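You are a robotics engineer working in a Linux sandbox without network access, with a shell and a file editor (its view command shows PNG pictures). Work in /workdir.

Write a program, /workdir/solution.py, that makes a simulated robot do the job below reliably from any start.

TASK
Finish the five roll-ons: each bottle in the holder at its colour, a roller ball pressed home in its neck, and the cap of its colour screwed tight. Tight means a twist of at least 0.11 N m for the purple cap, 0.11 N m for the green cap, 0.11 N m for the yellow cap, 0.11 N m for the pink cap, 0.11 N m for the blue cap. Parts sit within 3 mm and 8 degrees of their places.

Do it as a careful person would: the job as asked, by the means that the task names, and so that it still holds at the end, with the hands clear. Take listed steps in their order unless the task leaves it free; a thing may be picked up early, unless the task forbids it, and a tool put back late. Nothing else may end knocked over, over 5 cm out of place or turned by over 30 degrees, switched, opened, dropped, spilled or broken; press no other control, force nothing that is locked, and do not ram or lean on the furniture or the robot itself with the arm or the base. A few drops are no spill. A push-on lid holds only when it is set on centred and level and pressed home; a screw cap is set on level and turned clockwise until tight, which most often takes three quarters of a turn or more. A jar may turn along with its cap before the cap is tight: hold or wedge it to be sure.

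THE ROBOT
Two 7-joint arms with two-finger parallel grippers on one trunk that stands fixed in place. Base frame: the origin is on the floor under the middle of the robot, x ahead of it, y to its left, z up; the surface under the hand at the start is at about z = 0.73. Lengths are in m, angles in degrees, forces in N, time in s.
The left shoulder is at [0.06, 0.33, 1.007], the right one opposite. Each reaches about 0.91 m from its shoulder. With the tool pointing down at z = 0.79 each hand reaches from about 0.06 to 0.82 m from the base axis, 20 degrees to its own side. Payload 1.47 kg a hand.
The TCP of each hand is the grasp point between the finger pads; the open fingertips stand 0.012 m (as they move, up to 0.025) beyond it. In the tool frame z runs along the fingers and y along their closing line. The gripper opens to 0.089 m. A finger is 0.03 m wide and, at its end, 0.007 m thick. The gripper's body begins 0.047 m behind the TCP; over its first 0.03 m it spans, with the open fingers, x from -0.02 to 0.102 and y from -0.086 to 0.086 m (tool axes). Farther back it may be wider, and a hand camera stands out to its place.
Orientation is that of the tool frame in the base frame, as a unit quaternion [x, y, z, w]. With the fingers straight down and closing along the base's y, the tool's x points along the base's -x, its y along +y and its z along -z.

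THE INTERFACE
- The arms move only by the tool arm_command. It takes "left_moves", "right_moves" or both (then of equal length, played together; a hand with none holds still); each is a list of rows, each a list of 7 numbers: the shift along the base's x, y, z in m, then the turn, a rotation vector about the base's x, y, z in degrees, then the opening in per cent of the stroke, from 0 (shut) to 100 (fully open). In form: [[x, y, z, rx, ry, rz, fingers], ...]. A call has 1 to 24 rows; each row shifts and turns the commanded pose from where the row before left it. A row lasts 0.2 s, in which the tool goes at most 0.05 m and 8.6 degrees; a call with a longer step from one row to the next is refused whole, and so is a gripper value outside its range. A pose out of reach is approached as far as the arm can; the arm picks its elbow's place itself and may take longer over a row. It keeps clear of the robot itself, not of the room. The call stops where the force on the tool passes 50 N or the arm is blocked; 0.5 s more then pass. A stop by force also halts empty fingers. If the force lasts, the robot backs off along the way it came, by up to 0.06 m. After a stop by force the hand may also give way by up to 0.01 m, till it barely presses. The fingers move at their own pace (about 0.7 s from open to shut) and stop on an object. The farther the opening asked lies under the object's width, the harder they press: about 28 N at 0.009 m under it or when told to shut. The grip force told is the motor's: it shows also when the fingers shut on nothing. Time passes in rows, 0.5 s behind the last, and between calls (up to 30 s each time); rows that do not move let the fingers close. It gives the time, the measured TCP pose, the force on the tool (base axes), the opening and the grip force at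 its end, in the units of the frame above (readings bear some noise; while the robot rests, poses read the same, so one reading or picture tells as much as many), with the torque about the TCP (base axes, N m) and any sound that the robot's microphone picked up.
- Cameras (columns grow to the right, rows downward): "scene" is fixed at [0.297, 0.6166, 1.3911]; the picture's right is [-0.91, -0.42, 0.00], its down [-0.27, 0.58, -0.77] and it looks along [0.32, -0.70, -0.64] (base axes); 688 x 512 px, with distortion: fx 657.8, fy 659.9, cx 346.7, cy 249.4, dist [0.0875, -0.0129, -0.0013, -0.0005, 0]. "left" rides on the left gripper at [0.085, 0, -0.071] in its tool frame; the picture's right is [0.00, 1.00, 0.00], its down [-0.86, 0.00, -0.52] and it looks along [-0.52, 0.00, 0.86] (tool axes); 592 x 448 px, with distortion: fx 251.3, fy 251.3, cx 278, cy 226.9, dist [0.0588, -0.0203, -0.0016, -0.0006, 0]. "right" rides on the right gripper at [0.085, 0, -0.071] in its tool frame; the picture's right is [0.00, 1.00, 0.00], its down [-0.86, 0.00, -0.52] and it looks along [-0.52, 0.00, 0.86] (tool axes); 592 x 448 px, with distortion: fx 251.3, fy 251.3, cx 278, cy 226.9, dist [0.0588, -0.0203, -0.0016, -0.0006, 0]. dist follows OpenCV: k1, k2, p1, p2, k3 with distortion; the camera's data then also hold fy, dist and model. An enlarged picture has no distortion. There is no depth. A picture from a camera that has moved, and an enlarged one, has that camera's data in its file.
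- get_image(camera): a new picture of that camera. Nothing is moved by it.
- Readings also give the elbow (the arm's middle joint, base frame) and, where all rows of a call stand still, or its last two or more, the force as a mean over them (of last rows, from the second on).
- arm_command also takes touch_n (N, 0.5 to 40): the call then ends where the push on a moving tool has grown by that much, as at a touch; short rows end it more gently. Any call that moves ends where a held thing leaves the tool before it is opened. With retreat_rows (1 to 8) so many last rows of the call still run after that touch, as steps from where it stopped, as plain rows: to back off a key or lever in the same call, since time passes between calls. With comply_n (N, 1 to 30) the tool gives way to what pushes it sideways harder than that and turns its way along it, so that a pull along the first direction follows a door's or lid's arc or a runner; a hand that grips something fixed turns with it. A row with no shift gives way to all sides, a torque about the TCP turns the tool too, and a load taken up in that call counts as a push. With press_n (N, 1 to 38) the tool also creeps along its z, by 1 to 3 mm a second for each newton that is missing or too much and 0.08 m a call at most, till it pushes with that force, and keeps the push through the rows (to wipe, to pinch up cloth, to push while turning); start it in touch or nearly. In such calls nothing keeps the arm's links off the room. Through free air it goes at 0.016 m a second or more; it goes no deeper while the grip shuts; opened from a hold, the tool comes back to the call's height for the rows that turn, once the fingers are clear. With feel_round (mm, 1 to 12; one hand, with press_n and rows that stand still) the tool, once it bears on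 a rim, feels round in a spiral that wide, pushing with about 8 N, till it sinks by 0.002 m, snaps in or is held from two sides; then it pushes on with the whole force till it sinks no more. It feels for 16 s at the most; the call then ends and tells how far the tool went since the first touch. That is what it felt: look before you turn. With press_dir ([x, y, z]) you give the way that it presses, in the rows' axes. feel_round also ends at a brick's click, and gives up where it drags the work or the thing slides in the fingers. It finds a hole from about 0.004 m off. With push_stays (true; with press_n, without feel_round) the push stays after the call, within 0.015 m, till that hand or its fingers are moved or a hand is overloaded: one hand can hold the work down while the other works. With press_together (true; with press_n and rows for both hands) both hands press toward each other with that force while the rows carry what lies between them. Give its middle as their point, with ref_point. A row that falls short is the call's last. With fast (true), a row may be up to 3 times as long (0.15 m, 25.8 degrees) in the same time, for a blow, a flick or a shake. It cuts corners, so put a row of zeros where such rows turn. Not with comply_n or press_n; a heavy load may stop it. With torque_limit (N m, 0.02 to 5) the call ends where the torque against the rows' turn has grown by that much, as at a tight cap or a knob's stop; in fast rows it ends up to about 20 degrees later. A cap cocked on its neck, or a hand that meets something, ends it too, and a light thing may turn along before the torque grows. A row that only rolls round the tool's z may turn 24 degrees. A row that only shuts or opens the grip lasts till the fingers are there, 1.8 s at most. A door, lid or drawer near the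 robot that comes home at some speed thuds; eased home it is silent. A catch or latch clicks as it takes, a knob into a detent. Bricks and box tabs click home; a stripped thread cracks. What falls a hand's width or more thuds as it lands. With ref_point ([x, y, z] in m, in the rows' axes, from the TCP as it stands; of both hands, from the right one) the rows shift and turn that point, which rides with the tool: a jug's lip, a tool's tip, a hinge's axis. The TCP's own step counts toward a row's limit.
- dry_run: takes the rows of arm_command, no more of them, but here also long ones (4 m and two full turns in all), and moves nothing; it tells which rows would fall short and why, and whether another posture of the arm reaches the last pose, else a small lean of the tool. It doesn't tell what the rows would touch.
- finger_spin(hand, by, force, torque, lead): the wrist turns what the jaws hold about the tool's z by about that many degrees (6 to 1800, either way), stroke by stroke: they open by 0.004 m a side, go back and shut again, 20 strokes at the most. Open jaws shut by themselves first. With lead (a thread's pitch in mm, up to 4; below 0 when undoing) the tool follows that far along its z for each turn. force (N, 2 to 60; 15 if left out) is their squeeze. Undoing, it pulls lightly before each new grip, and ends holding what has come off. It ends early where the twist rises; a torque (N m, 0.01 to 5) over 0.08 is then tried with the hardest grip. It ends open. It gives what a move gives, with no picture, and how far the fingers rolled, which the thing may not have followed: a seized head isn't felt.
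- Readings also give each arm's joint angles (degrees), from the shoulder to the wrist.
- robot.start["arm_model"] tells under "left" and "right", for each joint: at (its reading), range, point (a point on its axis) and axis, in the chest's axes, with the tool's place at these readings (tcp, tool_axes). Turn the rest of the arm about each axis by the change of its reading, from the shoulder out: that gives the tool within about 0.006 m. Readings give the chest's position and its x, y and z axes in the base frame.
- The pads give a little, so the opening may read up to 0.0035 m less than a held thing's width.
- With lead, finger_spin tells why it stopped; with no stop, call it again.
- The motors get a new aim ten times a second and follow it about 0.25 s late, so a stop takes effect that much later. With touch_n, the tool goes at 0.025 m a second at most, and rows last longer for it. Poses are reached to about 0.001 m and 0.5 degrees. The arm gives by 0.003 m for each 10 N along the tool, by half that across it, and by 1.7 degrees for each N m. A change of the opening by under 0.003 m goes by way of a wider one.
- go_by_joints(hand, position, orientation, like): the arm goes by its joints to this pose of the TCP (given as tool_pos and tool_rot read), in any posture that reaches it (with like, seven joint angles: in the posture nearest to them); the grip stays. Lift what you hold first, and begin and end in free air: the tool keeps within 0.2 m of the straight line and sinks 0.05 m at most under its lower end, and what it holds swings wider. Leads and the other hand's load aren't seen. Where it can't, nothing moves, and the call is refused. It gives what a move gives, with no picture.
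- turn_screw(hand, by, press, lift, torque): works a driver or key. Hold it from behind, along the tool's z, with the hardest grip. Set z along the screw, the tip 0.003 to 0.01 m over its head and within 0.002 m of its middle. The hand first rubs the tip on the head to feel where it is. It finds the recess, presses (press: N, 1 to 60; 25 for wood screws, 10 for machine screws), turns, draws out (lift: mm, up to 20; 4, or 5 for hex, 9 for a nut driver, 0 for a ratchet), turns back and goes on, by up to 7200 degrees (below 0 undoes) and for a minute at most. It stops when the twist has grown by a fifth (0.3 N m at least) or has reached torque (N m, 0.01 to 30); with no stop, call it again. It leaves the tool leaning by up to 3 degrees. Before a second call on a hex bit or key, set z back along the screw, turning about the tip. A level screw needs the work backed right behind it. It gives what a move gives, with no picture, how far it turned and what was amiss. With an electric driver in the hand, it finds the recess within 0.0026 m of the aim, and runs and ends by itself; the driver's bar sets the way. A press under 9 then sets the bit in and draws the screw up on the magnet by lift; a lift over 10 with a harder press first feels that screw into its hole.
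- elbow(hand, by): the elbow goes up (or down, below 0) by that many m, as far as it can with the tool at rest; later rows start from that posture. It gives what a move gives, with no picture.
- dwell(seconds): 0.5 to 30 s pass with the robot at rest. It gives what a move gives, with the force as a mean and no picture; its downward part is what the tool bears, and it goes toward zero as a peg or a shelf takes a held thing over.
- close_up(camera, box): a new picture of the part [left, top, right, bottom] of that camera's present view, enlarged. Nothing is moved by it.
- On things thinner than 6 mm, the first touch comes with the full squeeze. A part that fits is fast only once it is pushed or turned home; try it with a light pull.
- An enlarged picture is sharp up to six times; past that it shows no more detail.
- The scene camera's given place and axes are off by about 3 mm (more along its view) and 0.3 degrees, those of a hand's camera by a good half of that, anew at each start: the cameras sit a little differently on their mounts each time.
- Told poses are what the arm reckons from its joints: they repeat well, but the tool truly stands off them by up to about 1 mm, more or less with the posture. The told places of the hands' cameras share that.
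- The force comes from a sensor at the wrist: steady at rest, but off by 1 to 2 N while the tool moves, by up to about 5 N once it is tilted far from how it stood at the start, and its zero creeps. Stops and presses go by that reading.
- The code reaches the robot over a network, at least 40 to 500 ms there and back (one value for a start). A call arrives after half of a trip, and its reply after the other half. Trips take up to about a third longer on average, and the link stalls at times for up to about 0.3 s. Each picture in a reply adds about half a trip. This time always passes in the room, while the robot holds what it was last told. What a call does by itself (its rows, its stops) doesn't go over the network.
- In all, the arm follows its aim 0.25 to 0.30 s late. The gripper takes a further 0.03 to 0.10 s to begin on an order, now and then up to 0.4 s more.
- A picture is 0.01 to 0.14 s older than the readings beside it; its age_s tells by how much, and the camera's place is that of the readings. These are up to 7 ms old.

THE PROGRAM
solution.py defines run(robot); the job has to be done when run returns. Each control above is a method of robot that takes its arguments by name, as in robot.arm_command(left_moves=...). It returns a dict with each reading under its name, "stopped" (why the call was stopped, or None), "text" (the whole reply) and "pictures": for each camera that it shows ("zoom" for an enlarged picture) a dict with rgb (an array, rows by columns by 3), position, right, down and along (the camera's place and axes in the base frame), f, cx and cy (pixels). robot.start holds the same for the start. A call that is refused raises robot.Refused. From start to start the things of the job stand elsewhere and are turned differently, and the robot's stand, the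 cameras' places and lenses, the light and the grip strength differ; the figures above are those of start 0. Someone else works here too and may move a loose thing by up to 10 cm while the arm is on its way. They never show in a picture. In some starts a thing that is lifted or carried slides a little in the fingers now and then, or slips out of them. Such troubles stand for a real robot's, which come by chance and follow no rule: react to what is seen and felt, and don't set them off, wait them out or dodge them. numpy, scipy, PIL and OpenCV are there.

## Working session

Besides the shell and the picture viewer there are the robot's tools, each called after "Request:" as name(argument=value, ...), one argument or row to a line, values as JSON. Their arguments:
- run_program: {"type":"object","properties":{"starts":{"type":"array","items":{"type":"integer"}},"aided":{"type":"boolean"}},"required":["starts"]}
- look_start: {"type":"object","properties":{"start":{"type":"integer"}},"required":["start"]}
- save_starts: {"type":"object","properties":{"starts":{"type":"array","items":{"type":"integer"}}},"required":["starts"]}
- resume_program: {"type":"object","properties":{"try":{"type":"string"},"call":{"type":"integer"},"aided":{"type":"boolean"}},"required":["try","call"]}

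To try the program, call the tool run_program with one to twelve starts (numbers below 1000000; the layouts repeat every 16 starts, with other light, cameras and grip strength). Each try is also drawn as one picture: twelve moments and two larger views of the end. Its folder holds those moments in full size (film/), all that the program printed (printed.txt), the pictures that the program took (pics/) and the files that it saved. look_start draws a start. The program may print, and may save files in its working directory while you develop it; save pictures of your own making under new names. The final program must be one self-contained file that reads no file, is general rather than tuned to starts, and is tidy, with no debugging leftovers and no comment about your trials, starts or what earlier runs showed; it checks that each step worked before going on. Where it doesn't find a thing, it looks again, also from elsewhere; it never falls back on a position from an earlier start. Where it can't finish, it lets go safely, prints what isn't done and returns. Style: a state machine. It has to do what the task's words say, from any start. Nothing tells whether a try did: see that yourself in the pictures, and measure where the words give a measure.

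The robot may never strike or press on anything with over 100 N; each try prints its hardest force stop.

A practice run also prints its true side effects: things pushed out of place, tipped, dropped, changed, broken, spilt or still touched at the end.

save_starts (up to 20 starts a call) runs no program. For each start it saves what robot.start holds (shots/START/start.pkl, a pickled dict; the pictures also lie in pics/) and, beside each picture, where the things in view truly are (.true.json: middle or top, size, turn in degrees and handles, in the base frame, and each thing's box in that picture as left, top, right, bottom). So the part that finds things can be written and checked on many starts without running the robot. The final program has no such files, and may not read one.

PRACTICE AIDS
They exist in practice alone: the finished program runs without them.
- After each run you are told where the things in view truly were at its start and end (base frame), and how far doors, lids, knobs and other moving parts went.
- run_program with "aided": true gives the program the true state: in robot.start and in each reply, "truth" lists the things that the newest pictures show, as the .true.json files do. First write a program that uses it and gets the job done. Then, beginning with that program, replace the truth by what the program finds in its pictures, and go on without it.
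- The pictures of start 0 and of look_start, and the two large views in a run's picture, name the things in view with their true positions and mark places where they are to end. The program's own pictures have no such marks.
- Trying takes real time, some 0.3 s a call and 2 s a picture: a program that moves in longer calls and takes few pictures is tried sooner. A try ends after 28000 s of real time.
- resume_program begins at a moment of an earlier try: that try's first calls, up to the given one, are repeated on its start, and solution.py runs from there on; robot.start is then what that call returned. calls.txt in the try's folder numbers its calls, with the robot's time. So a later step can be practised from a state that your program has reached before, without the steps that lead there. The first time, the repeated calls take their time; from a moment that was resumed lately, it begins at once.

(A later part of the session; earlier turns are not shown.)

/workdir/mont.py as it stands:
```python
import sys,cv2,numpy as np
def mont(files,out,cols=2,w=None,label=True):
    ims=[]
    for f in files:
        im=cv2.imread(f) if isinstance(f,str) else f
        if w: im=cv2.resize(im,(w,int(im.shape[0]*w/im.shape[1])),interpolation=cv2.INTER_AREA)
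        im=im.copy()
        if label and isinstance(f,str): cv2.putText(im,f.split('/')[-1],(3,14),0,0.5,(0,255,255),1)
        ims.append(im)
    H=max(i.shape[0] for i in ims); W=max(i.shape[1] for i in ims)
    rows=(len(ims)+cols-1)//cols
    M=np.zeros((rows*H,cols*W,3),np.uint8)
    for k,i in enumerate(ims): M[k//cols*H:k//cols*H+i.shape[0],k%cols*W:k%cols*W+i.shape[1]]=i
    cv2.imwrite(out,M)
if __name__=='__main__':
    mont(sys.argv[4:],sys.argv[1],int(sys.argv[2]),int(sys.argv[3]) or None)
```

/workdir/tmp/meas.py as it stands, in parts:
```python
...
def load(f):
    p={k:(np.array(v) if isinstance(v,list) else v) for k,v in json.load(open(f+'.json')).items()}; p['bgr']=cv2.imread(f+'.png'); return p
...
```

```bash
cd /workdir; ls runs; cat runs/008*/printed.txt | cut -c1-200
```

```text
002_start10
003_start0
004_start0
005_start0
006_start0
007_start0
008_start0
008_start1
008_start10
008_start11
008_start4
008_start6
right [ 0.3  -0.45  1.  ] 0 0 [ 0.5 -0.7 -0.4] None [8.7, -47.9, -26.5, 146.0, -19.4, 79.4, -6.3] 5.1
left [0.45 0.34 1.  ] 0 10 [-0.3 -0.5 -1.4] None [4.2, -24.4, -5.1, 138.1, -2.4, 56.2, 0.5] 10.3
left [0.45 0.34 1.  ] 0 10 [-0.3 -0.5 -1.5] None [4.2, -24.4, -5.1, 138.1, -2.4, 56.2, 0.5] 12.4
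left [0.68 0.34 1.  ] 0 10 [-0.6 -0.5 -0.7] None [3.6, 20.8, -5.6, 87.5, 2.6, 61.9, -2.4] 14.8
left [0.68 0.11 1.  ] 0 10 [-0.4 -0.8 -0.9] None [21.1, 29.9, -0.5, 73.8, -3.6, 67.0, 21.8] 17.4
left [0.45 0.11 1.  ] 0 10 [-0.9 -0.7 -0.6] None [27.1, -11.8, 4.5, 126.6, -5.2, 56.6, 34.1] 19.9
left [0.626 0.028 0.89 ] -155 0 [ 0.4 -0.7 -0.8] None [21.9, 38.4, 9.1, 76.1, -6.3, 66.0, -123.7] 25.0
left [0.626 0.028 0.89 ] -65 0 [ 0.1 -0.7 -0.9] None [31.7, 38.3, -5.3, 75.9, 3.7, 66.2, -38.9] 28.4
left [0.626 0.028 0.89 ] 25 0 [-0.3 -0.6 -1.4] None [42.9, 40.0, -21.7, 75.7, 15.1, 67.3, 45.2] 31.8
left [0.626 0.028 0.89 ] 95 0 [ 0.6 -0.7 -0.8] None [51.0, 43.0, -34.5, 75.1, 24.4, 69.2, 109.9] 35.0
left [0.73  0.148 0.875] -15.211887489295169 8.23608180607324 [ 0.5  0.3 -0.9] None [24.9, 44.6, -14.9, 71.3, 12.4, 57.2, -6.3] 39.4
left [0.78  0.036 0.872] -22.245971626132683 28.55293033500185 [ 0.5  0.3 -1.2] None [29.4, 50.6, -10.9, 69.5, 13.3, 32.5, -7.2] 41.7
left [0.512 0.257 0.875] -9.174302762216424 0.0 [ 1.1  0.7 -1.1] None [32.2, 5.5, -23.4, 127.3, 2.9, 47.8, -2.3] 45.7
left [0.611 0.298 0.875] -3.3237890619362407 0.0 [ 0.3  0.6 -0.7] None [24.3, 22.8, -23.7, 105.1, 10.9, 54.4, -7.7] 48.7
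left [0.72  0.22  0.875] -9.448265343853999 2.2198643331352463 [ 0.3  0.6 -0.7] None [21.9, 45.2, -19.8, 69.4, 15.4, 66.0, -7.8] 51.0
left [0.3  0.45 1.  ] 0 0 [0.7 0.3 0.1] None [10.5, -48.6, -27.4, 146.0, -20.6, 79.9, -4.9] 55.6
right [ 0.45 -0.34  1.  ] 0 10 [ 0.6 -0.2 -0.5] None [20.5, -25.5, -19.6, 137.4, -10.2, 57.3, 6.7] 57.4
right [ 0.45 -0.34  1.  ] 0 10 [ 0.1 -0.4 -0.8] None [20.5, -25.7, -19.6, 137.7, -10.2, 57.1, 6.7] 59.4
right [ 0.68 -0.34  1.  ] 0 10 [ 0.6 -0.7  0.6] None [17.3, 22.2, -22.8, 86.9, 10.3, 62.7, -7.3] 62.6
right [ 0.68 -0.11  1.  ] 0 10 [ 0.  -0.7 -0.9] None [34.0, 31.1, -19.3, 73.6, 7.5, 67.3, 15.7] 65.9
right [ 0.45 -0.11  1.  ] 0 10 [ 0.8 -1.1 -0.1] None [46.3, -12.1, -13.8, 126.4, -9.7, 57.1, 37.2] 68.4
right [ 0.626 -0.012  0.89 ] 155 0 [1.4 0.2 0.2] None [34.4, 40.4, -7.7, 72.4, 5.3, 67.6, -128.4] 73.5
right [ 0.626 -0.012  0.89 ] 65 0 [ 1.4  0.2 -0.5] None [44.4, 42.2, -23.1, 72.4, 16.6, 68.6, -44.5] 76.9
right [ 0.626 -0.012  0.89 ] -25 0 [1.6 0.  0. ] None [53.2, 45.9, -38.1, 71.8, 28.2, 71.3, 40.0] 80.3
right [ 0.626 -0.012  0.89 ] -95 0 [ 1.1  0.3 -0.5] None [59.3, 50.1, -49.5, 71.5, 37.2, 74.2, 106.0] 83.3
right [ 0.784 -0.031  0.872] 22.442753365294347 29.988529304860595 [ 1.9 -0.8  0.1] None [36.4, 53.2, -21.8, 68.2, 27.9, 32.4, -15.0] 88.1
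right [ 0.73  -0.069  0.874] 21.258685359959827 14.378877048311105 [ 1.5 -0.2 -0.2] None [37.0, 47.6, -24.5, 70.8, 22.8, 51.5, -11.5] 90.2
right [ 0.625 -0.272  0.875] 5.861159835876616 0.0 [ 2.   0.  -0.8] None [35.0, 28.5, -34.5, 99.9, 19.0, 57.4, -12.7] 93.0
right [ 0.537 -0.022  0.875] 32.85042398045243 0.0 [ 1.7 -1.2 -1.4] None [55.4, 26.5, -26.5, 100.5, 13.9, 56.3, -9.3] 95.8
right [ 0.461 -0.255  0.875] 10.593772528549806 0.0 [ 1.1 -0.8 -1.1] None [48.3, -4.8, -37.6, 137.7, -4.0, 46.2, 2.9] 98.7
right [ 0.3  -0.45  1.  ] 0 0 [ 1.3 -1.6 -0.5] None [22.2, -54.0, -35.2, 145.2, -27.5, 83.7, 2.8] 101.7
right [ 0.3  -0.45  1.  ] 0 0 [-0.6 -0.5  0.1] None [1.6, -46.0, -21.2, 146.5, -15.6, 78.0, -10.2] 5.0
left [0.45 0.34 1.  ] 0 10 [-1.2 -1.5 -0.1] None [24.0, -26.8, -22.4, 137.9, -12.2, 57.5, 8.6] 10.1
left [0.45 0.34 1.  ] 0 10 [-1.3 -1.2 -0.3] None [24.0, -26.8, -22.4, 137.9, -12.2, 57.4, 8.4] 11.9
left [0.68 0.34 1.  ] 0 10 [-1.1 -1.  -1.2] None [20.4, 22.3, -26.4, 87.8, 11.8, 62.4, -8.2] 14.1
left [0.68 0.11 1.  ] 0 10 [-0.6  0.4 -0.1] None [36.6, 31.4, -22.9, 73.7, 9.3, 67.5, 14.8] 16.1
left [0.45 0.11 1.  ] 0 10 [-1.6 -0.9 -0.4] None [50.4, -12.4, -17.2, 126.4, -10.7, 57.3, 38.2] 18.3
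left [0.549 0.083 0.89 ] -155 0 [-1.1 -1.3  0.2] None [44.7, 20.1, -19.7, 105.3, 7.8, 55.9, -133.5] 23.0
left [0.549 0.083 0.89 ] -65 0 [-1.2 -0.3  0.2] None [57.7, 22.6, -34.9, 105.0, 15.2, 57.1, -48.6] 26.1
left [0.549 0.083 0.89 ] 25 0 [-1.3 -0.3 -0.7] None [69.4, 27.1, -49.1, 104.8, 23.8, 58.9, 35.8] 29.1
left [0.549 0.083 0.89 ] 95 0 [-1.3 -0.7 -0.5] None [79.0, 34.7, -62.5, 103.8, 34.6, 63.2, 98.7] 31.8
left [0.727 0.178 0.875] -12.86339100219803 5.994429791576623 [-2.5 -0.4 -0.6] None [33.7, 47.3, -32.8, 71.3, 27.2, 62.5, -13.6] 35.6
left [0.732 0.118 0.875] -17.464792164801583 10.93770588810379 [-2.1  0.8 -0.9] None [37.1, 47.8, -30.8, 71.4, 27.1, 56.6, -13.3] 37.0
left [0.486 0.372 0.875] 5.630682757635258 0.0 [-2.6 -0.3 -0.7] None [49.6, -1.7, -55.2, 134.5, -1.5, 46.3, 1.2] 39.7
left [0.79  0.3   0.874] -2.3309701082290055 17.074272760656694 [-1.4  0.2 -0.9] None [24.9, 50.8, -35.8, 71.0, 35.1, 50.6, -17.5] 42.1
left [0.618 0.27  0.875] -6.137255949261987 0.0 [-2.   0.3 -0.4] None [43.1, 28.8, -43.1, 102.8, 23.2, 57.2, -15.4] 44.1
left [0.3  0.45 1.  ] 0 0 [-1.8 -0.1 -0.3] None [25.4, -56.8, -36.5, 145.5, -29.9, 85.7, 5.5] 46.9
right [ 0.45 -0.34  1.  ] 0 10 [-1.1 -0.9 -0.5] None [11.5, -24.9, -11.6, 137.8, -6.1, 56.9, 3.5] 49.3
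right [ 0.45 -0.34  1.  ] 0 10 [-0.8  0.4 -0.5] None [11.5, -24.8, -11.4, 137.7, -6.1, 56.9, 3.6] 51.7
right [ 0.68 -0.34  1.  ] 0 10 [-0.7  0.1  0. ] None [9.7, 21.1, -13.1, 87.3, 5.7, 62.3, -4.3] 53.8
right [ 0.68 -0.11  1.  ] 0 10 [-0.1 -1.4  0. ] None [27.5, 30.1, -10.0, 73.7, 1.8, 67.2, 18.8] 56.6
right [ 0.45 -0.11  1.  ] 0 10 [-0.2 -0.2  0.1] None [36.5, -11.7, -4.5, 126.3, -7.3, 57.2, 35.6] 59.6
right [0.549 0.043 0.89 ] 155 0 [-0.4  0.8 -0.8] None [34.3, 32.3, 4.0, 85.5, -2.4, 62.4, -116.4] 64.2
right [0.549 0.043 0.89 ] 65 0 [-0.5  1.1 -0.8] None [46.4, 32.7, -11.8, 85.4, 7.3, 62.7, -31.8] 67.2
right [0.549 0.043 0.89 ] -25 0 [-0.6  1.2 -0.8] None [58.1, 34.8, -27.3, 85.5, 17.1, 63.6, 52.3] 70.3
right [0.549 0.043 0.89 ] -95 0 [-0.3  1.4 -1.4] None [66.8, 38.6, -39.9, 84.8, 26.1, 66.0, 117.3] 72.9
right [0.713 0.001 0.874] 26.842174914549616 17.533986616195183 [ 0.2  0.7 -1.2] None [36.0, 46.5, -13.8, 71.5, 13.4, 45.9, -6.8] 77.3
right [ 0.623 -0.016  0.875] 29.14956462304357 0.0 [ 0.6 -0.5 -0.6] None [38.7, 39.9, -13.8, 76.7, 9.5, 64.2, -5.0] 78.9
right [ 0.676 -0.219  0.875] 10.214784586004107 0.0 [ 0.3 -0.3 -0.5] None [26.0, 36.9, -21.4, 83.2, 14.5, 62.4, -8.2] 81.1
right [ 0.55  -0.165  0.875] 18.61016472782734 0.0 [-0.4  0.  -0.3] None [37.4, 15.7, -20.0, 114.2, 6.7, 51.1, -4.6] 82.9
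right [ 0.377 -0.188  0.875] 24.129971045093487 0.0 [-1.   0.3 -0.8] None [42.6, -16.7, -18.5, 149.8, -7.4, 46.2, 6.0] 84.7
right [ 0.3  -0.45  1.  ] 0 0 [-0.7  0.1 -0.7] None [13.8, -50.5, -29.7, 146.2, -22.7, 80.9, -2.5] 87.1
right [ 0.3  -0.45  1.  ] 0 0 [-0.4  0.4 -1. ] None [10.1, -48.9, -27.4, 146.4, -20.3, 79.7, -4.7] 5.0
left [0.45 0.34 1.  ] 0 10 [-1.4  0.1 -0.3] None [1.3, -24.4, -2.6, 137.9, -0.9, 56.7, -0.8] 10.0
left [0.45 0.34 1.  ] 0 10 [-0.7  0.1  0. ] None [1.3, -24.3, -2.6, 137.8, -1.0, 56.6, -0.7] 11.5
left [0.68 0.34 1.  ] 0 10 [-1.   0.   0.6] None [1.2, 20.6, -2.7, 87.4, 1.3, 62.2, -1.8] 14.2
left [0.68 0.11 1.  ] 0 10 [-0.8  1.5 -0.2] None [19.0, 29.7, 2.2, 73.8, -4.9, 67.4, 22.3] 16.9
left [0.45 0.11 1.  ] 0 10 [-1.2  0.6 -0.2] None [24.2, -11.9, 7.0, 126.5, -4.3, 56.9, 33.2] 19.6
left [0.459 0.001 0.89 ] -155 0 [-0.9  1.3 -0.7] None [29.2, 13.6, 10.9, 113.5, -3.2, 53.1, -113.4] 24.1
left [0.459 0.001 0.89 ] -65 0 [-0.6  0.8 -0.5] None [40.7, 13.5, -1.3, 113.3, 0.6, 53.2, -25.9] 27.1
left [0.459 0.001 0.89 ] 25 0 [-0.5  1.   0.1] None [48.0, 13.5, -9.1, 113.6, 2.8, 52.9, 62.5] 30.0
left [0.459 0.001 0.89 ] 95 0 [-0.5  1.6 -0.6] None [54.0, 13.8, -15.5, 113.6, 4.6, 52.9, 131.3] 32.5
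left [0.669 0.109 0.875] -19.94532742971376 0.0 [-0.6  0.3 -0.8] None [21.9, 40.3, -2.9, 74.9, 2.1, 65.1, -1.4] 36.3
left [0.735 0.06  0.874] -21.84491424603443 16.210148379833907 [-0.6  0.2 -0.4] None [23.1, 45.0, -1.9, 72.1, 2.0, 46.7, -1.3] 37.7
left [0.648 0.199 0.875] -12.559756092626921 0.0 [-0.2  1.  -0.5] None [16.4, 30.5, -5.0, 91.0, 3.1, 58.7, -2.1] 40.2
left [0.808 0.208 0.873] -9.290631601804659 23.776613766520946 [ 0.1  1.3 -0.2] None [13.3, 47.7, -6.3, 71.3, 7.3, 37.4, -4.3] 42.6
left [0.521 0.17  0.875] -19.140434755857445 0.0 [ 0.   0.5 -0.9] None [22.6, 9.9, -3.6, 121.1, 0.8, 49.0, -0.9] 45.6
left [0.3  0.45 1.  ] 0 0 [ 0.4  1.4 -0.2] None [1.1, -45.7, -21.1, 146.5, -15.3, 77.7, -10.6] 49.0
right [ 0.45 -0.34  1.  ] 0 10 [-0.4  0.2 -0.8] None [21.4, -25.9, -20.3, 137.6, -10.7, 57.4, 7.2] 50.9
right [ 0.45 -0.34  1.  ] 0 10 [-0.3  0.4 -0.7] None [21.4, -25.9, -20.2, 137.6, -10.6, 57.3, 7.3] 52.6
right [ 0.68 -0.34  1.  ] 0 10 [-0.4 -0.3 -0.4] None [18.0, 22.1, -23.6, 87.3, 10.5, 62.5, -7.4] 55.3
right [ 0.68 -0.11  1.  ] 0 10 [ 0.1 -1.1 -0.2] None [34.4, 31.1, -19.9, 73.6, 7.7, 67.4, 15.6] 58.0
right [ 0.45 -0.11  1.  ] 0 10 [-0.1  0.1 -1.3] None [47.0, -12.0, -14.3, 126.4, -9.9, 57.1, 37.5] 60.6
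right [ 0.459 -0.039  0.89 ] 155 0 [ 0.5  0.  -1.6] None [55.5, 10.4, -20.2, 118.5, 4.4, 51.9, -122.3] 65.3
right [ 0.459 -0.039  0.89 ] 65 0 [ 0.7 -0.6 -1.7] None [60.1, 10.9, -25.2, 118.3, 6.0, 52.2, -33.4] 68.2
right [ 0.459 -0.039  0.89 ] -25 0 [ 0.1 -0.6 -0.3] None [73.1, 12.1, -38.8, 118.5, 9.5, 52.3, 54.0] 71.9
right [ 0.459 -0.039  0.89 ] -95 0 [ 0.2 -0.5 -0.9] None [81.6, 14.0, -48.0, 118.5, 13.1, 52.7, 121.4] 74.4
right [ 0.676 -0.063  0.875] 23.40002015863704 2.7044799862397673 [ 1.   0.8 -0.5] None [36.2, 45.4, -20.2, 69.2, 15.7, 65.4, -7.9] 78.2
right [ 0.538 -0.117  0.875] 24.018072755659645 0.0 [ 0.5 -0.2 -1. ] None [45.1, 17.1, -22.8, 112.8, 8.7, 51.3, -6.1] 80.0
right [ 0.553 -0.197  0.875] 15.097659038969814 0.0 [ 0.7  0.2 -0.8] None [39.7, 15.5, -26.2, 115.3, 8.8, 51.0, -6.4] 81.2
right [ 0.392 -0.254  0.875] 12.893744044882158 0.0 [ 0.1  0.3 -1.3] None [41.3, -19.4, -28.7, 150.9, -12.4, 46.8, 9.5] 82.9
right [ 0.538 -0.244  0.875] 10.199329498712508 0.0 [ 0.8  0.5 -0.7] None [40.9, 11.3, -31.7, 121.3, 7.6, 49.3, -5.5] 84.6
right [ 0.3  -0.45  1.  ] 0 0 [ 0.2  0.2 -1.3] None [18.1, -52.4, -32.4, 146.1, -25.4, 82.0, 0.4] 87.2
right [ 0.3  -0.45  1.  ] 0 0 [-0.3 -1.3 -1. ] None [-19.3, -42.7, -6.0, 147.3, -4.0, 75.2, -22.6] 5.0
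left [0.45 0.34 1.  ] 0 10 [-0.3  0.   1. ] None [15.5, -25.2, -15.3, 137.5, -7.5, 57.3, 4.5] 10.0
left [0.45 0.34 1.  ] 0 10 [-0.7 -0.1  1. ] None [15.5, -25.3, -15.3, 137.6, -7.5, 57.3, 4.4] 11.5
left [0.68 0.34 1.  ] 0 10 [-0.6  0.3  1. ] None [13.2, 21.5, -17.6, 87.0, 7.9, 62.7, -6.0] 13.3
left [0.68 0.11 1.  ] 0 10 [-1.3  0.1  0.8] None [28.8, 30.0, -11.5, 73.8, 2.7, 67.3, 18.3] 15.4
left [0.45 0.11 1.  ] 0 10 [-0.9  0.   0.5] None [38.3, -11.9, -6.0, 126.4, -7.8, 57.2, 35.9] 17.4
left [0.445 0.144 0.89 ] -155 0 [-1.8  0.3  0.6] None [48.5, -2.6, -22.5, 133.0, -1.3, 49.5, -128.2] 21.9
left [0.445 0.144 0.89 ] -65 0 [-1.6  0.7  0.4] None [44.0, -2.6, -18.2, 133.1, -0.8, 49.4, -38.8] 24.8
left [0.445 0.144 0.89 ] 25 0 [-1.4  0.7  0.6] None [39.8, -2.7, -13.9, 133.4, -0.7, 49.1, 51.4] 27.7
left [0.445 0.144 0.89 ] 95 0 [-1.8  0.4  0.7] None [36.6, -2.6, -10.8, 133.3, -0.4, 49.2, 120.8] 30.3
left [0.664 0.297 0.875] -3.1272893005584836 0.0 [-0.3  1.   0. ] None [11.5, 31.4, -10.6, 89.8, 6.3, 59.6, -4.0] 33.4
left [0.566 0.195 0.875] -14.938464629456634 0.0 [-0.8  1.6  0.4] None [20.6, 15.9, -6.2, 112.7, 1.9, 51.5, -1.7] 35.0
left [0.56  0.342 0.875] 1.3748347805694066 0.0 [-1.   1.5  0.2] None [11.2, 12.1, -13.3, 118.3, 3.6, 49.9, -2.9] 36.6
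left [0.592 0.492 0.875] 16.936083861317677 0.0 [-1.1  1.2  0.1] None [-0.4, 22.8, -18.9, 103.9, 8.8, 54.9, -6.3] 38.2
left [0.501 0.43  0.875] 12.776185407118918 0.0 [-0.2  1.3  0.5] None [5.3, 3.9, -18.4, 128.7, 1.5, 47.6, -1.3] 40.3
left [0.3  0.45 1.  ] 0 0 [-0.5  1.2 -0.5] None [-1.0, -45.5, -19.7, 146.8, -14.3, 77.3, -12.2] 42.3
right [ 0.45 -0.34  1.  ] 0 10 [-0.2 -1.8 -0.9] None [-10.8, -24.3, 7.8, 137.7, 4.7, 56.7, -5.6] 44.7
right [ 0.45 -0.34  1.  ] 0 10 [-0.2 -1.4 -0.8] None [-10.8, -24.5, 8.1, 137.9, 4.4, 56.5, -5.2] 46.2
right [ 0.68 -0.34  1.  ] 0 10 [-0.7 -2.2  0.3] None [-9.0, 20.8, 9.7, 87.4, -4.1, 62.1, 1.4] 48.8
right [ 0.68 -0.11  1.  ] 0 10 [-0.4 -1.7 -0.7] None [11.5, 30.4, 13.0, 73.5, -11.4, 67.9, 25.8] 51.5
right [ 0.45 -0.11  1.  ] 0 10 [ 0.6 -0.8 -0.8] None [13.2, -12.1, 17.3, 126.3, -2.0, 56.8, 31.3] 54.1
right [0.445 0.104 0.89 ] 155 0 [-0.3  0.4 -0.4] None [25.3, 27.8, 28.0, 96.2, -14.9, 59.6, -97.4] 58.6
right [0.445 0.104 0.89 ] 65 0 [ 0.  -0.5 -0.9] None [36.7, 25.7, 13.8, 96.6, -6.7, 58.5, -12.4] 61.5
right [0.445 0.104 0.89 ] -25 0 [-0.1 -0.1 -1.3] None [48.2, 25.2, 0.2, 96.6, 0.1, 58.3, 73.2] 64.4
right [0.445 0.104 0.89 ] -95 0 [-0.7 -0.4 -1.3] None [57.1, 25.5, -10.4, 96.6, 5.4, 58.5, 140.1] 66.9
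right [0.593 0.006 0.875] 32.22708515153377 0.0 [-0.3 -0.6 -0.3] None [26.4, 36.3, 7.9, 81.8, -5.5, 62.4, 3.1] 71.0
right [0.58  0.111 0.875] 40.31990128563911 5.420971979336269 [-0.7 -0.9 -0.3] None [33.7, 43.4, 10.1, 71.6, -8.2, 60.1, 4.1] 73.2
right [ 0.52  -0.096  0.875] 26.962242592632432 0.0 [-1.   0.9 -0.7] None [20.5, 14.9, 7.0, 114.3, -2.4, 51.1, 1.7] 75.8
right [ 0.602 -0.022  0.875] 29.60808303834904 0.0 [-1.3 -0.5  0.7] None [23.9, 34.6, 7.5, 84.3, -4.8, 61.5, 2.8] 78.0
right [ 0.375 -0.096  0.875] 36.60707481260751 0.0 [-0.5  1.   0.1] None [24.2, -7.2, 12.6, 141.0, 2.0, 45.9, -1.4] 80.7
right [ 0.3  -0.45  1.  ] 0 0 [-1.   1.4  0. ] None [-3.6, -45.0, -17.4, 146.9, -12.4, 77.1, -13.7] 83.3
right [ 0.3  -0.45  1.  ] 0 0 [ 0.4 -0.8  0.7] None [11.2, -49.4, -28.0, 146.1, -21.2, 80.1, -4.3] 5.1
left [0.45 0.34 1.  ] 0 10 [ 0.   0.2 -0.2] None [37.0, -29.6, -33.6, 137.2, -19.5, 59.3, 14.3] 10.1
left [0.45 0.34 1.  ] 0 10 [ 0.   0.3 -0.2] None [37.0, -29.6, -33.5, 137.2, -19.5, 59.3, 14.4] 11.6
left [0.68 0.34 1.  ] 0 10 [-0.8  0.7  0.3] None [30.9, 25.5, -40.6, 86.9, 19.4, 64.2, -12.6] 14.4
left [0.68 0.11 1.  ] 0 10 [-0.1  1.5 -0.1] None [44.7, 34.0, -35.7, 73.3, 17.7, 68.8, 10.5] 16.3
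left [0.45 0.11 1.  ] 0 10 [ 0.2 -0.3 -0.2] None [69.0, -14.1, -34.4, 125.8, -16.0, 58.6, 42.4] 19.1
left [0.457 0.01  0.89 ] -155 0 [ 1.7 -0.8 -1. ] None [73.6, 15.9, -37.2, 114.1, 11.6, 53.8, -124.6] 23.6
left [0.457 0.01  0.89 ] -65 0 [ 1.3 -0.7 -0.5] None [86.4, 19.6, -51.5, 113.9, 18.5, 55.1, -39.1] 26.6
left [0.457 0.01  0.89 ] 25 0 [ 0.6 -0.9  0. ] None [99.9, 29.4, -68.8, 113.1, 32.3, 59.5, 41.0] 29.5
left [0.457 0.01  0.89 ] 95 0 [ 1.4 -1.  -0.4] None [105.4, 41.9, -79.5, 111.7, 45.4, 66.9, 102.8] 32.0
left [0.718 0.081 0.875] -20.764427033361017 10.557047994625252 [ 1.4 -0.5  0.6] None [46.0, 52.1, -41.9, 69.0, 37.1, 60.8, -17.3] 36.3
left [0.727 0.006 0.874] -25.916318584589067 19.90395391994706 [ 1.1  0.3 -0.4] None [50.5, 54.1, -40.6, 69.1, 41.5, 49.9, -19.8] 38.4
left [0.609 0.19  0.875] -14.306041805400062 0.0 [0.2 0.2 0.2] None [56.6, 34.3, -51.4, 99.9, 30.6, 60.9, -20.0] 40.2
left [0.598 0.289 0.875] -4.357983414792535 0.0 [ 0.9 -0.1 -0.1] None [53.6, 31.6, -57.2, 106.7, 31.1, 59.1, -21.2] 41.7
left [0.625 0.09  0.875] -23.014754418789973 0.0 [0.1 0.  0. ] None [55.9, 41.7, -45.2, 85.4, 31.0, 66.1, -17.9] 43.8
left [0.3  0.45 1.  ] 0 0 [ 0.4 -0.1 -0.2] None [35.7, -62.7, -41.1, 144.1, -35.9, 91.1, 12.7] 47.9
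right [ 0.45 -0.34  1.  ] 0 10 [ 1.  -0.1  0.7] None [22.7, -25.7, -21.5, 137.0, -11.2, 57.9, 7.5] 49.5
right [ 0.45 -0.34  1.  ] 0 10 [ 0.5 -0.6  0.6] None [22.5, -26.1, -21.3, 137.4, -11.5, 57.5, 7.6] 51.1
right [ 0.68 -0.34  1.  ] 0 10 [-0.6 -1.6  1.4] None [21.0, 22.7, -27.5, 87.1, 12.2, 63.0, -8.6] 53.8
right [ 0.68 -0.11  1.  ] 0 10 [ 0.5 -0.9  0.7] None [35.0, 31.3, -20.8, 73.3, 8.1, 67.7, 15.3] 56.6
right [ 0.45 -0.11  1.  ] 0 10 [ 0.1 -1.3  0.8] None [52.2, -12.5, -19.2, 126.2, -11.4, 57.6, 38.5] 58.6
right [ 0.457 -0.03   0.89 ] 155 0 [ 0.9 -1.3  0.6] None [57.6, 11.0, -21.6, 117.4, 4.9, 52.6, -122.0] 63.2
right [ 0.457 -0.03   0.89 ] 65 0 [ 1.3 -1.5  0.5] None [65.7, 11.9, -30.3, 117.4, 7.8, 52.7, -33.8] 66.3
right [ 0.457 -0.03   0.89 ] -25 0 [ 1.1 -1.5  0.8] None [75.0, 13.2, -40.2, 117.3, 10.8, 53.0, 54.1] 69.2
right [ 0.457 -0.03   0.89 ] -95 0 [ 1.2 -1.3  0.6] None [84.4, 15.4, -50.4, 117.4, 14.8, 53.3, 121.2] 71.7
right [ 0.719 -0.049  0.874] 23.083936569061994 13.59443944924517 [ 0.6 -1.7  1.5] None [34.8, 46.0, -18.2, 71.1, 16.5, 51.8, -8.6] 75.6
right [ 0.724 -0.133  0.875] 16.533604363706743 7.868942636969969 [ 0.8 -0.5  1.6] None [29.2, 45.3, -19.7, 70.7, 16.3, 58.7, -8.3] 77.7
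right [ 0.681 -0.28   0.875] 4.603256696448189 0.0 [-0.1 -1.3  2.1] None [23.6, 36.9, -25.7, 83.9, 17.2, 62.9, -10.2] 79.5
right [ 0.425 -0.249  0.875] 12.51218578344635 0.0 [ 0.2 -0.9  1.6] None [36.8, -11.9, -24.3, 144.7, -6.8, 46.2, 5.1] 81.7
right [ 0.514 -0.254  0.875] 9.503247757860551 0.0 [ 1.3 -0.6  1.4] None [35.5, 5.8, -26.5, 126.7, 3.5, 48.2, -3.2] 83.1
right [ 0.3  -0.45  1.  ] 0 0 [ 0.  -1.1  1.2] None [14.8, -50.8, -30.3, 145.8, -23.3, 81.3, -2.3] 86.3
right [ 0.3  -0.45  1.  ] 0 0 [0.2 0.4 0. ] None [7.7, -47.9, -25.7, 146.3, -18.8, 79.1, -6.6] 5.1
left [0.45 0.34 1.  ] 0 10 [-0.8 -0.5  0.6] None [2.0, -24.3, -3.2, 137.7, -1.1, 56.8, -0.6] 10.2
left [0.45 0.34 1.  ] 0 10 [-0.5 -0.8  0.7] None [2.0, -24.3, -3.2, 137.6, -1.2, 56.8, -0.7] 11.9
left [0.68 0.34 1.  ] 0 10 [-1.1 -1.1  1.7] None [1.8, 20.6, -3.4, 87.2, 1.8, 62.4, -2.2] 14.9
left [0.68 0.11 1.  ] 0 10 [-1.5 -1.2  1.5] None [19.7, 29.7, 1.6, 73.5, -4.5, 67.7, 22.2] 17.2
left [0.45 0.11 1.  ] 0 10 [ 0.  -0.9  0.3] None [25.0, -11.5, 6.3, 126.0, -4.5, 57.1, 33.4] 20.2
left [0.563 0.043 0.89 ] -155 0 [-1.4 -0.6  0.1] None [23.0, 25.0, 8.0, 96.8, -3.9, 58.6, -122.7] 25.1
left [0.563 0.043 0.89 ] -65 0 [-1.4 -0.3  0.5] None [33.3, 24.8, -4.2, 96.9, 2.3, 58.5, -36.9] 28.3
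left [0.563 0.043 0.89 ] 25 0 [-1.4 -0.5  0.3] None [46.1, 26.0, -19.4, 96.7, 10.0, 59.0, 48.2] 31.7
left [0.563 0.043 0.89 ] 95 0 [-0.8 -0.2  1.2] None [56.2, 28.2, -31.8, 96.5, 16.8, 60.1, 113.8] 34.7
left [0.698 0.04  0.875] -24.45740133720161 9.962866691744235 [-1.  -0.5  0.1] None [28.4, 43.8, -5.9, 71.9, 5.2, 54.6, -2.9] 39.0
left [0.539 0.307 0.875] -2.7490429028556083 0.0 [-1.4 -0.3  1.4] None [18.3, 8.2, -16.0, 123.2, 3.3, 48.6, -2.6] 41.6
left [0.683 0.352 0.875] 2.0224455646276462 0.0 [-2.1 -0.2  1.1] None [11.7, 35.6, -18.3, 84.1, 11.9, 62.4, -7.2] 44.4
left [0.682 0.249 0.875] -7.419593596569228 0.0 [-1.6 -0.1  1.2] None [18.1, 36.1, -14.4, 82.7, 9.5, 62.7, -5.5] 46.3
left [0.3  0.45 1.  ] 0 0 [-2.   0.1  0.6] None [4.8, -47.6, -23.8, 146.6, -17.4, 78.8, -8.7] 49.6
right [ 0.45 -0.34  1.  ] 0 10 [ 0.3 -0.3  0.4] None [18.2, -25.4, -17.4, 137.5, -9.4, 57.3, 6.4] 52.1
right [ 0.45 -0.34  1.  ] 0 10 [0.3 1.  0.3] None [18.3, -25.3, -17.3, 137.5, -9.3, 57.2, 6.5] 54.7
right [ 0.68 -0.34  1.  ] 0 10 [ 0.1  1.1 -1. ] None [17.6, 22.3, -22.8, 87.0, 10.0, 62.8, -6.6] 57.0
right [ 0.68 -0.11  1.  ] 0 10 [ 0.3  0.4 -0.3] None [32.1, 31.1, -16.4, 73.0, 5.5, 67.7, 17.2] 59.9
right [ 0.45 -0.11  1.  ] 0 10 [ 0.3  0.2 -0.4] None [43.5, -11.7, -10.9, 126.1, -9.2, 57.4, 37.3] 62.2
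right [0.563 0.003 0.89 ] 155 0 [-0.5 -1.1 -0.7] None [39.4, 29.7, -7.4, 89.7, 4.1, 60.9, -124.1] 67.2
right [0.563 0.003 0.89 ] 65 0 [-0.4  0.1 -0.8] None [50.9, 31.5, -22.1, 89.3, 13.0, 61.9, -39.4] 71.1
right [0.563 0.003 0.89 ] -25 0 [-1.  -0.9 -1. ] None [62.2, 34.8, -37.2, 89.3, 22.9, 63.6, 44.6] 74.3
right [0.563 0.003 0.89 ] -95 0 [-0.5 -0.8 -1. ] None [70.2, 39.7, -49.3, 88.4, 32.0, 66.8, 109.5] 77.0
right [0.814 0.001 0.87 ] 23.719446888150152 35.0 [-0.8  0.8 -0.1] None [32.6, 60.3, -16.0, 56.8, 22.4, 30.0, -11.0] 81.4
right [ 0.703 -0.089  0.875] 20.536603150593308 6.564923483656115 [ 0.2 -1.3 -0.4] None [33.3, 44.7, -19.8, 71.6, 16.4, 59.4, -8.5] 83.4
right [ 0.753 -0.332  0.875] -0.1644063766484687 8.140631275601587 [ 0.6 -1.5 -0. ] None [15.7, 46.8, -25.3, 70.0, 21.4, 59.6, -10.7] 86.0
right [ 0.626 -0.163  0.875] 16.438852936912518 0.0 [-0.3 -0.7  0.5] None [36.2, 29.9, -24.1, 94.5, 13.6, 58.5, -8.7] 88.3
right [ 0.532 -0.215  0.875] 13.692987787228489 0.0 [ 1.3 -0.5  0.4] None [40.1, 10.8, -27.4, 121.0, 6.4, 49.4, -5.0] 90.9
right [ 0.3  -0.45  1.  ] 0 0 [ 0.7 -0.6 -0.1] None [15.8, -51.0, -31.2, 145.7, -23.7, 81.4, -1.4] 93.7
```

```bash
cd /workdir; cat > tmp/show.py <<'EOF'
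import sys,pickle,numpy as np,cv2
sys.path.insert(0,'/workdir')
from mont import mont
L=pickle.load(open(sys.argv[1]+'/log.pkl','rb'))
ims=[np.ascontiguousarray(e['pic']['rgb'][:,:,::-1]) for e in L if any(e['tag'].startswith(t) for t in sys.argv[2].split(','))]
mont(ims,sys.argv[3],int(sys.argv[4]),int(sys.argv[5]) or None)
EOF
python3 tmp/show.py runs/008_start10 survey tmp/a.png 3 470
```

```text
(no output)
```

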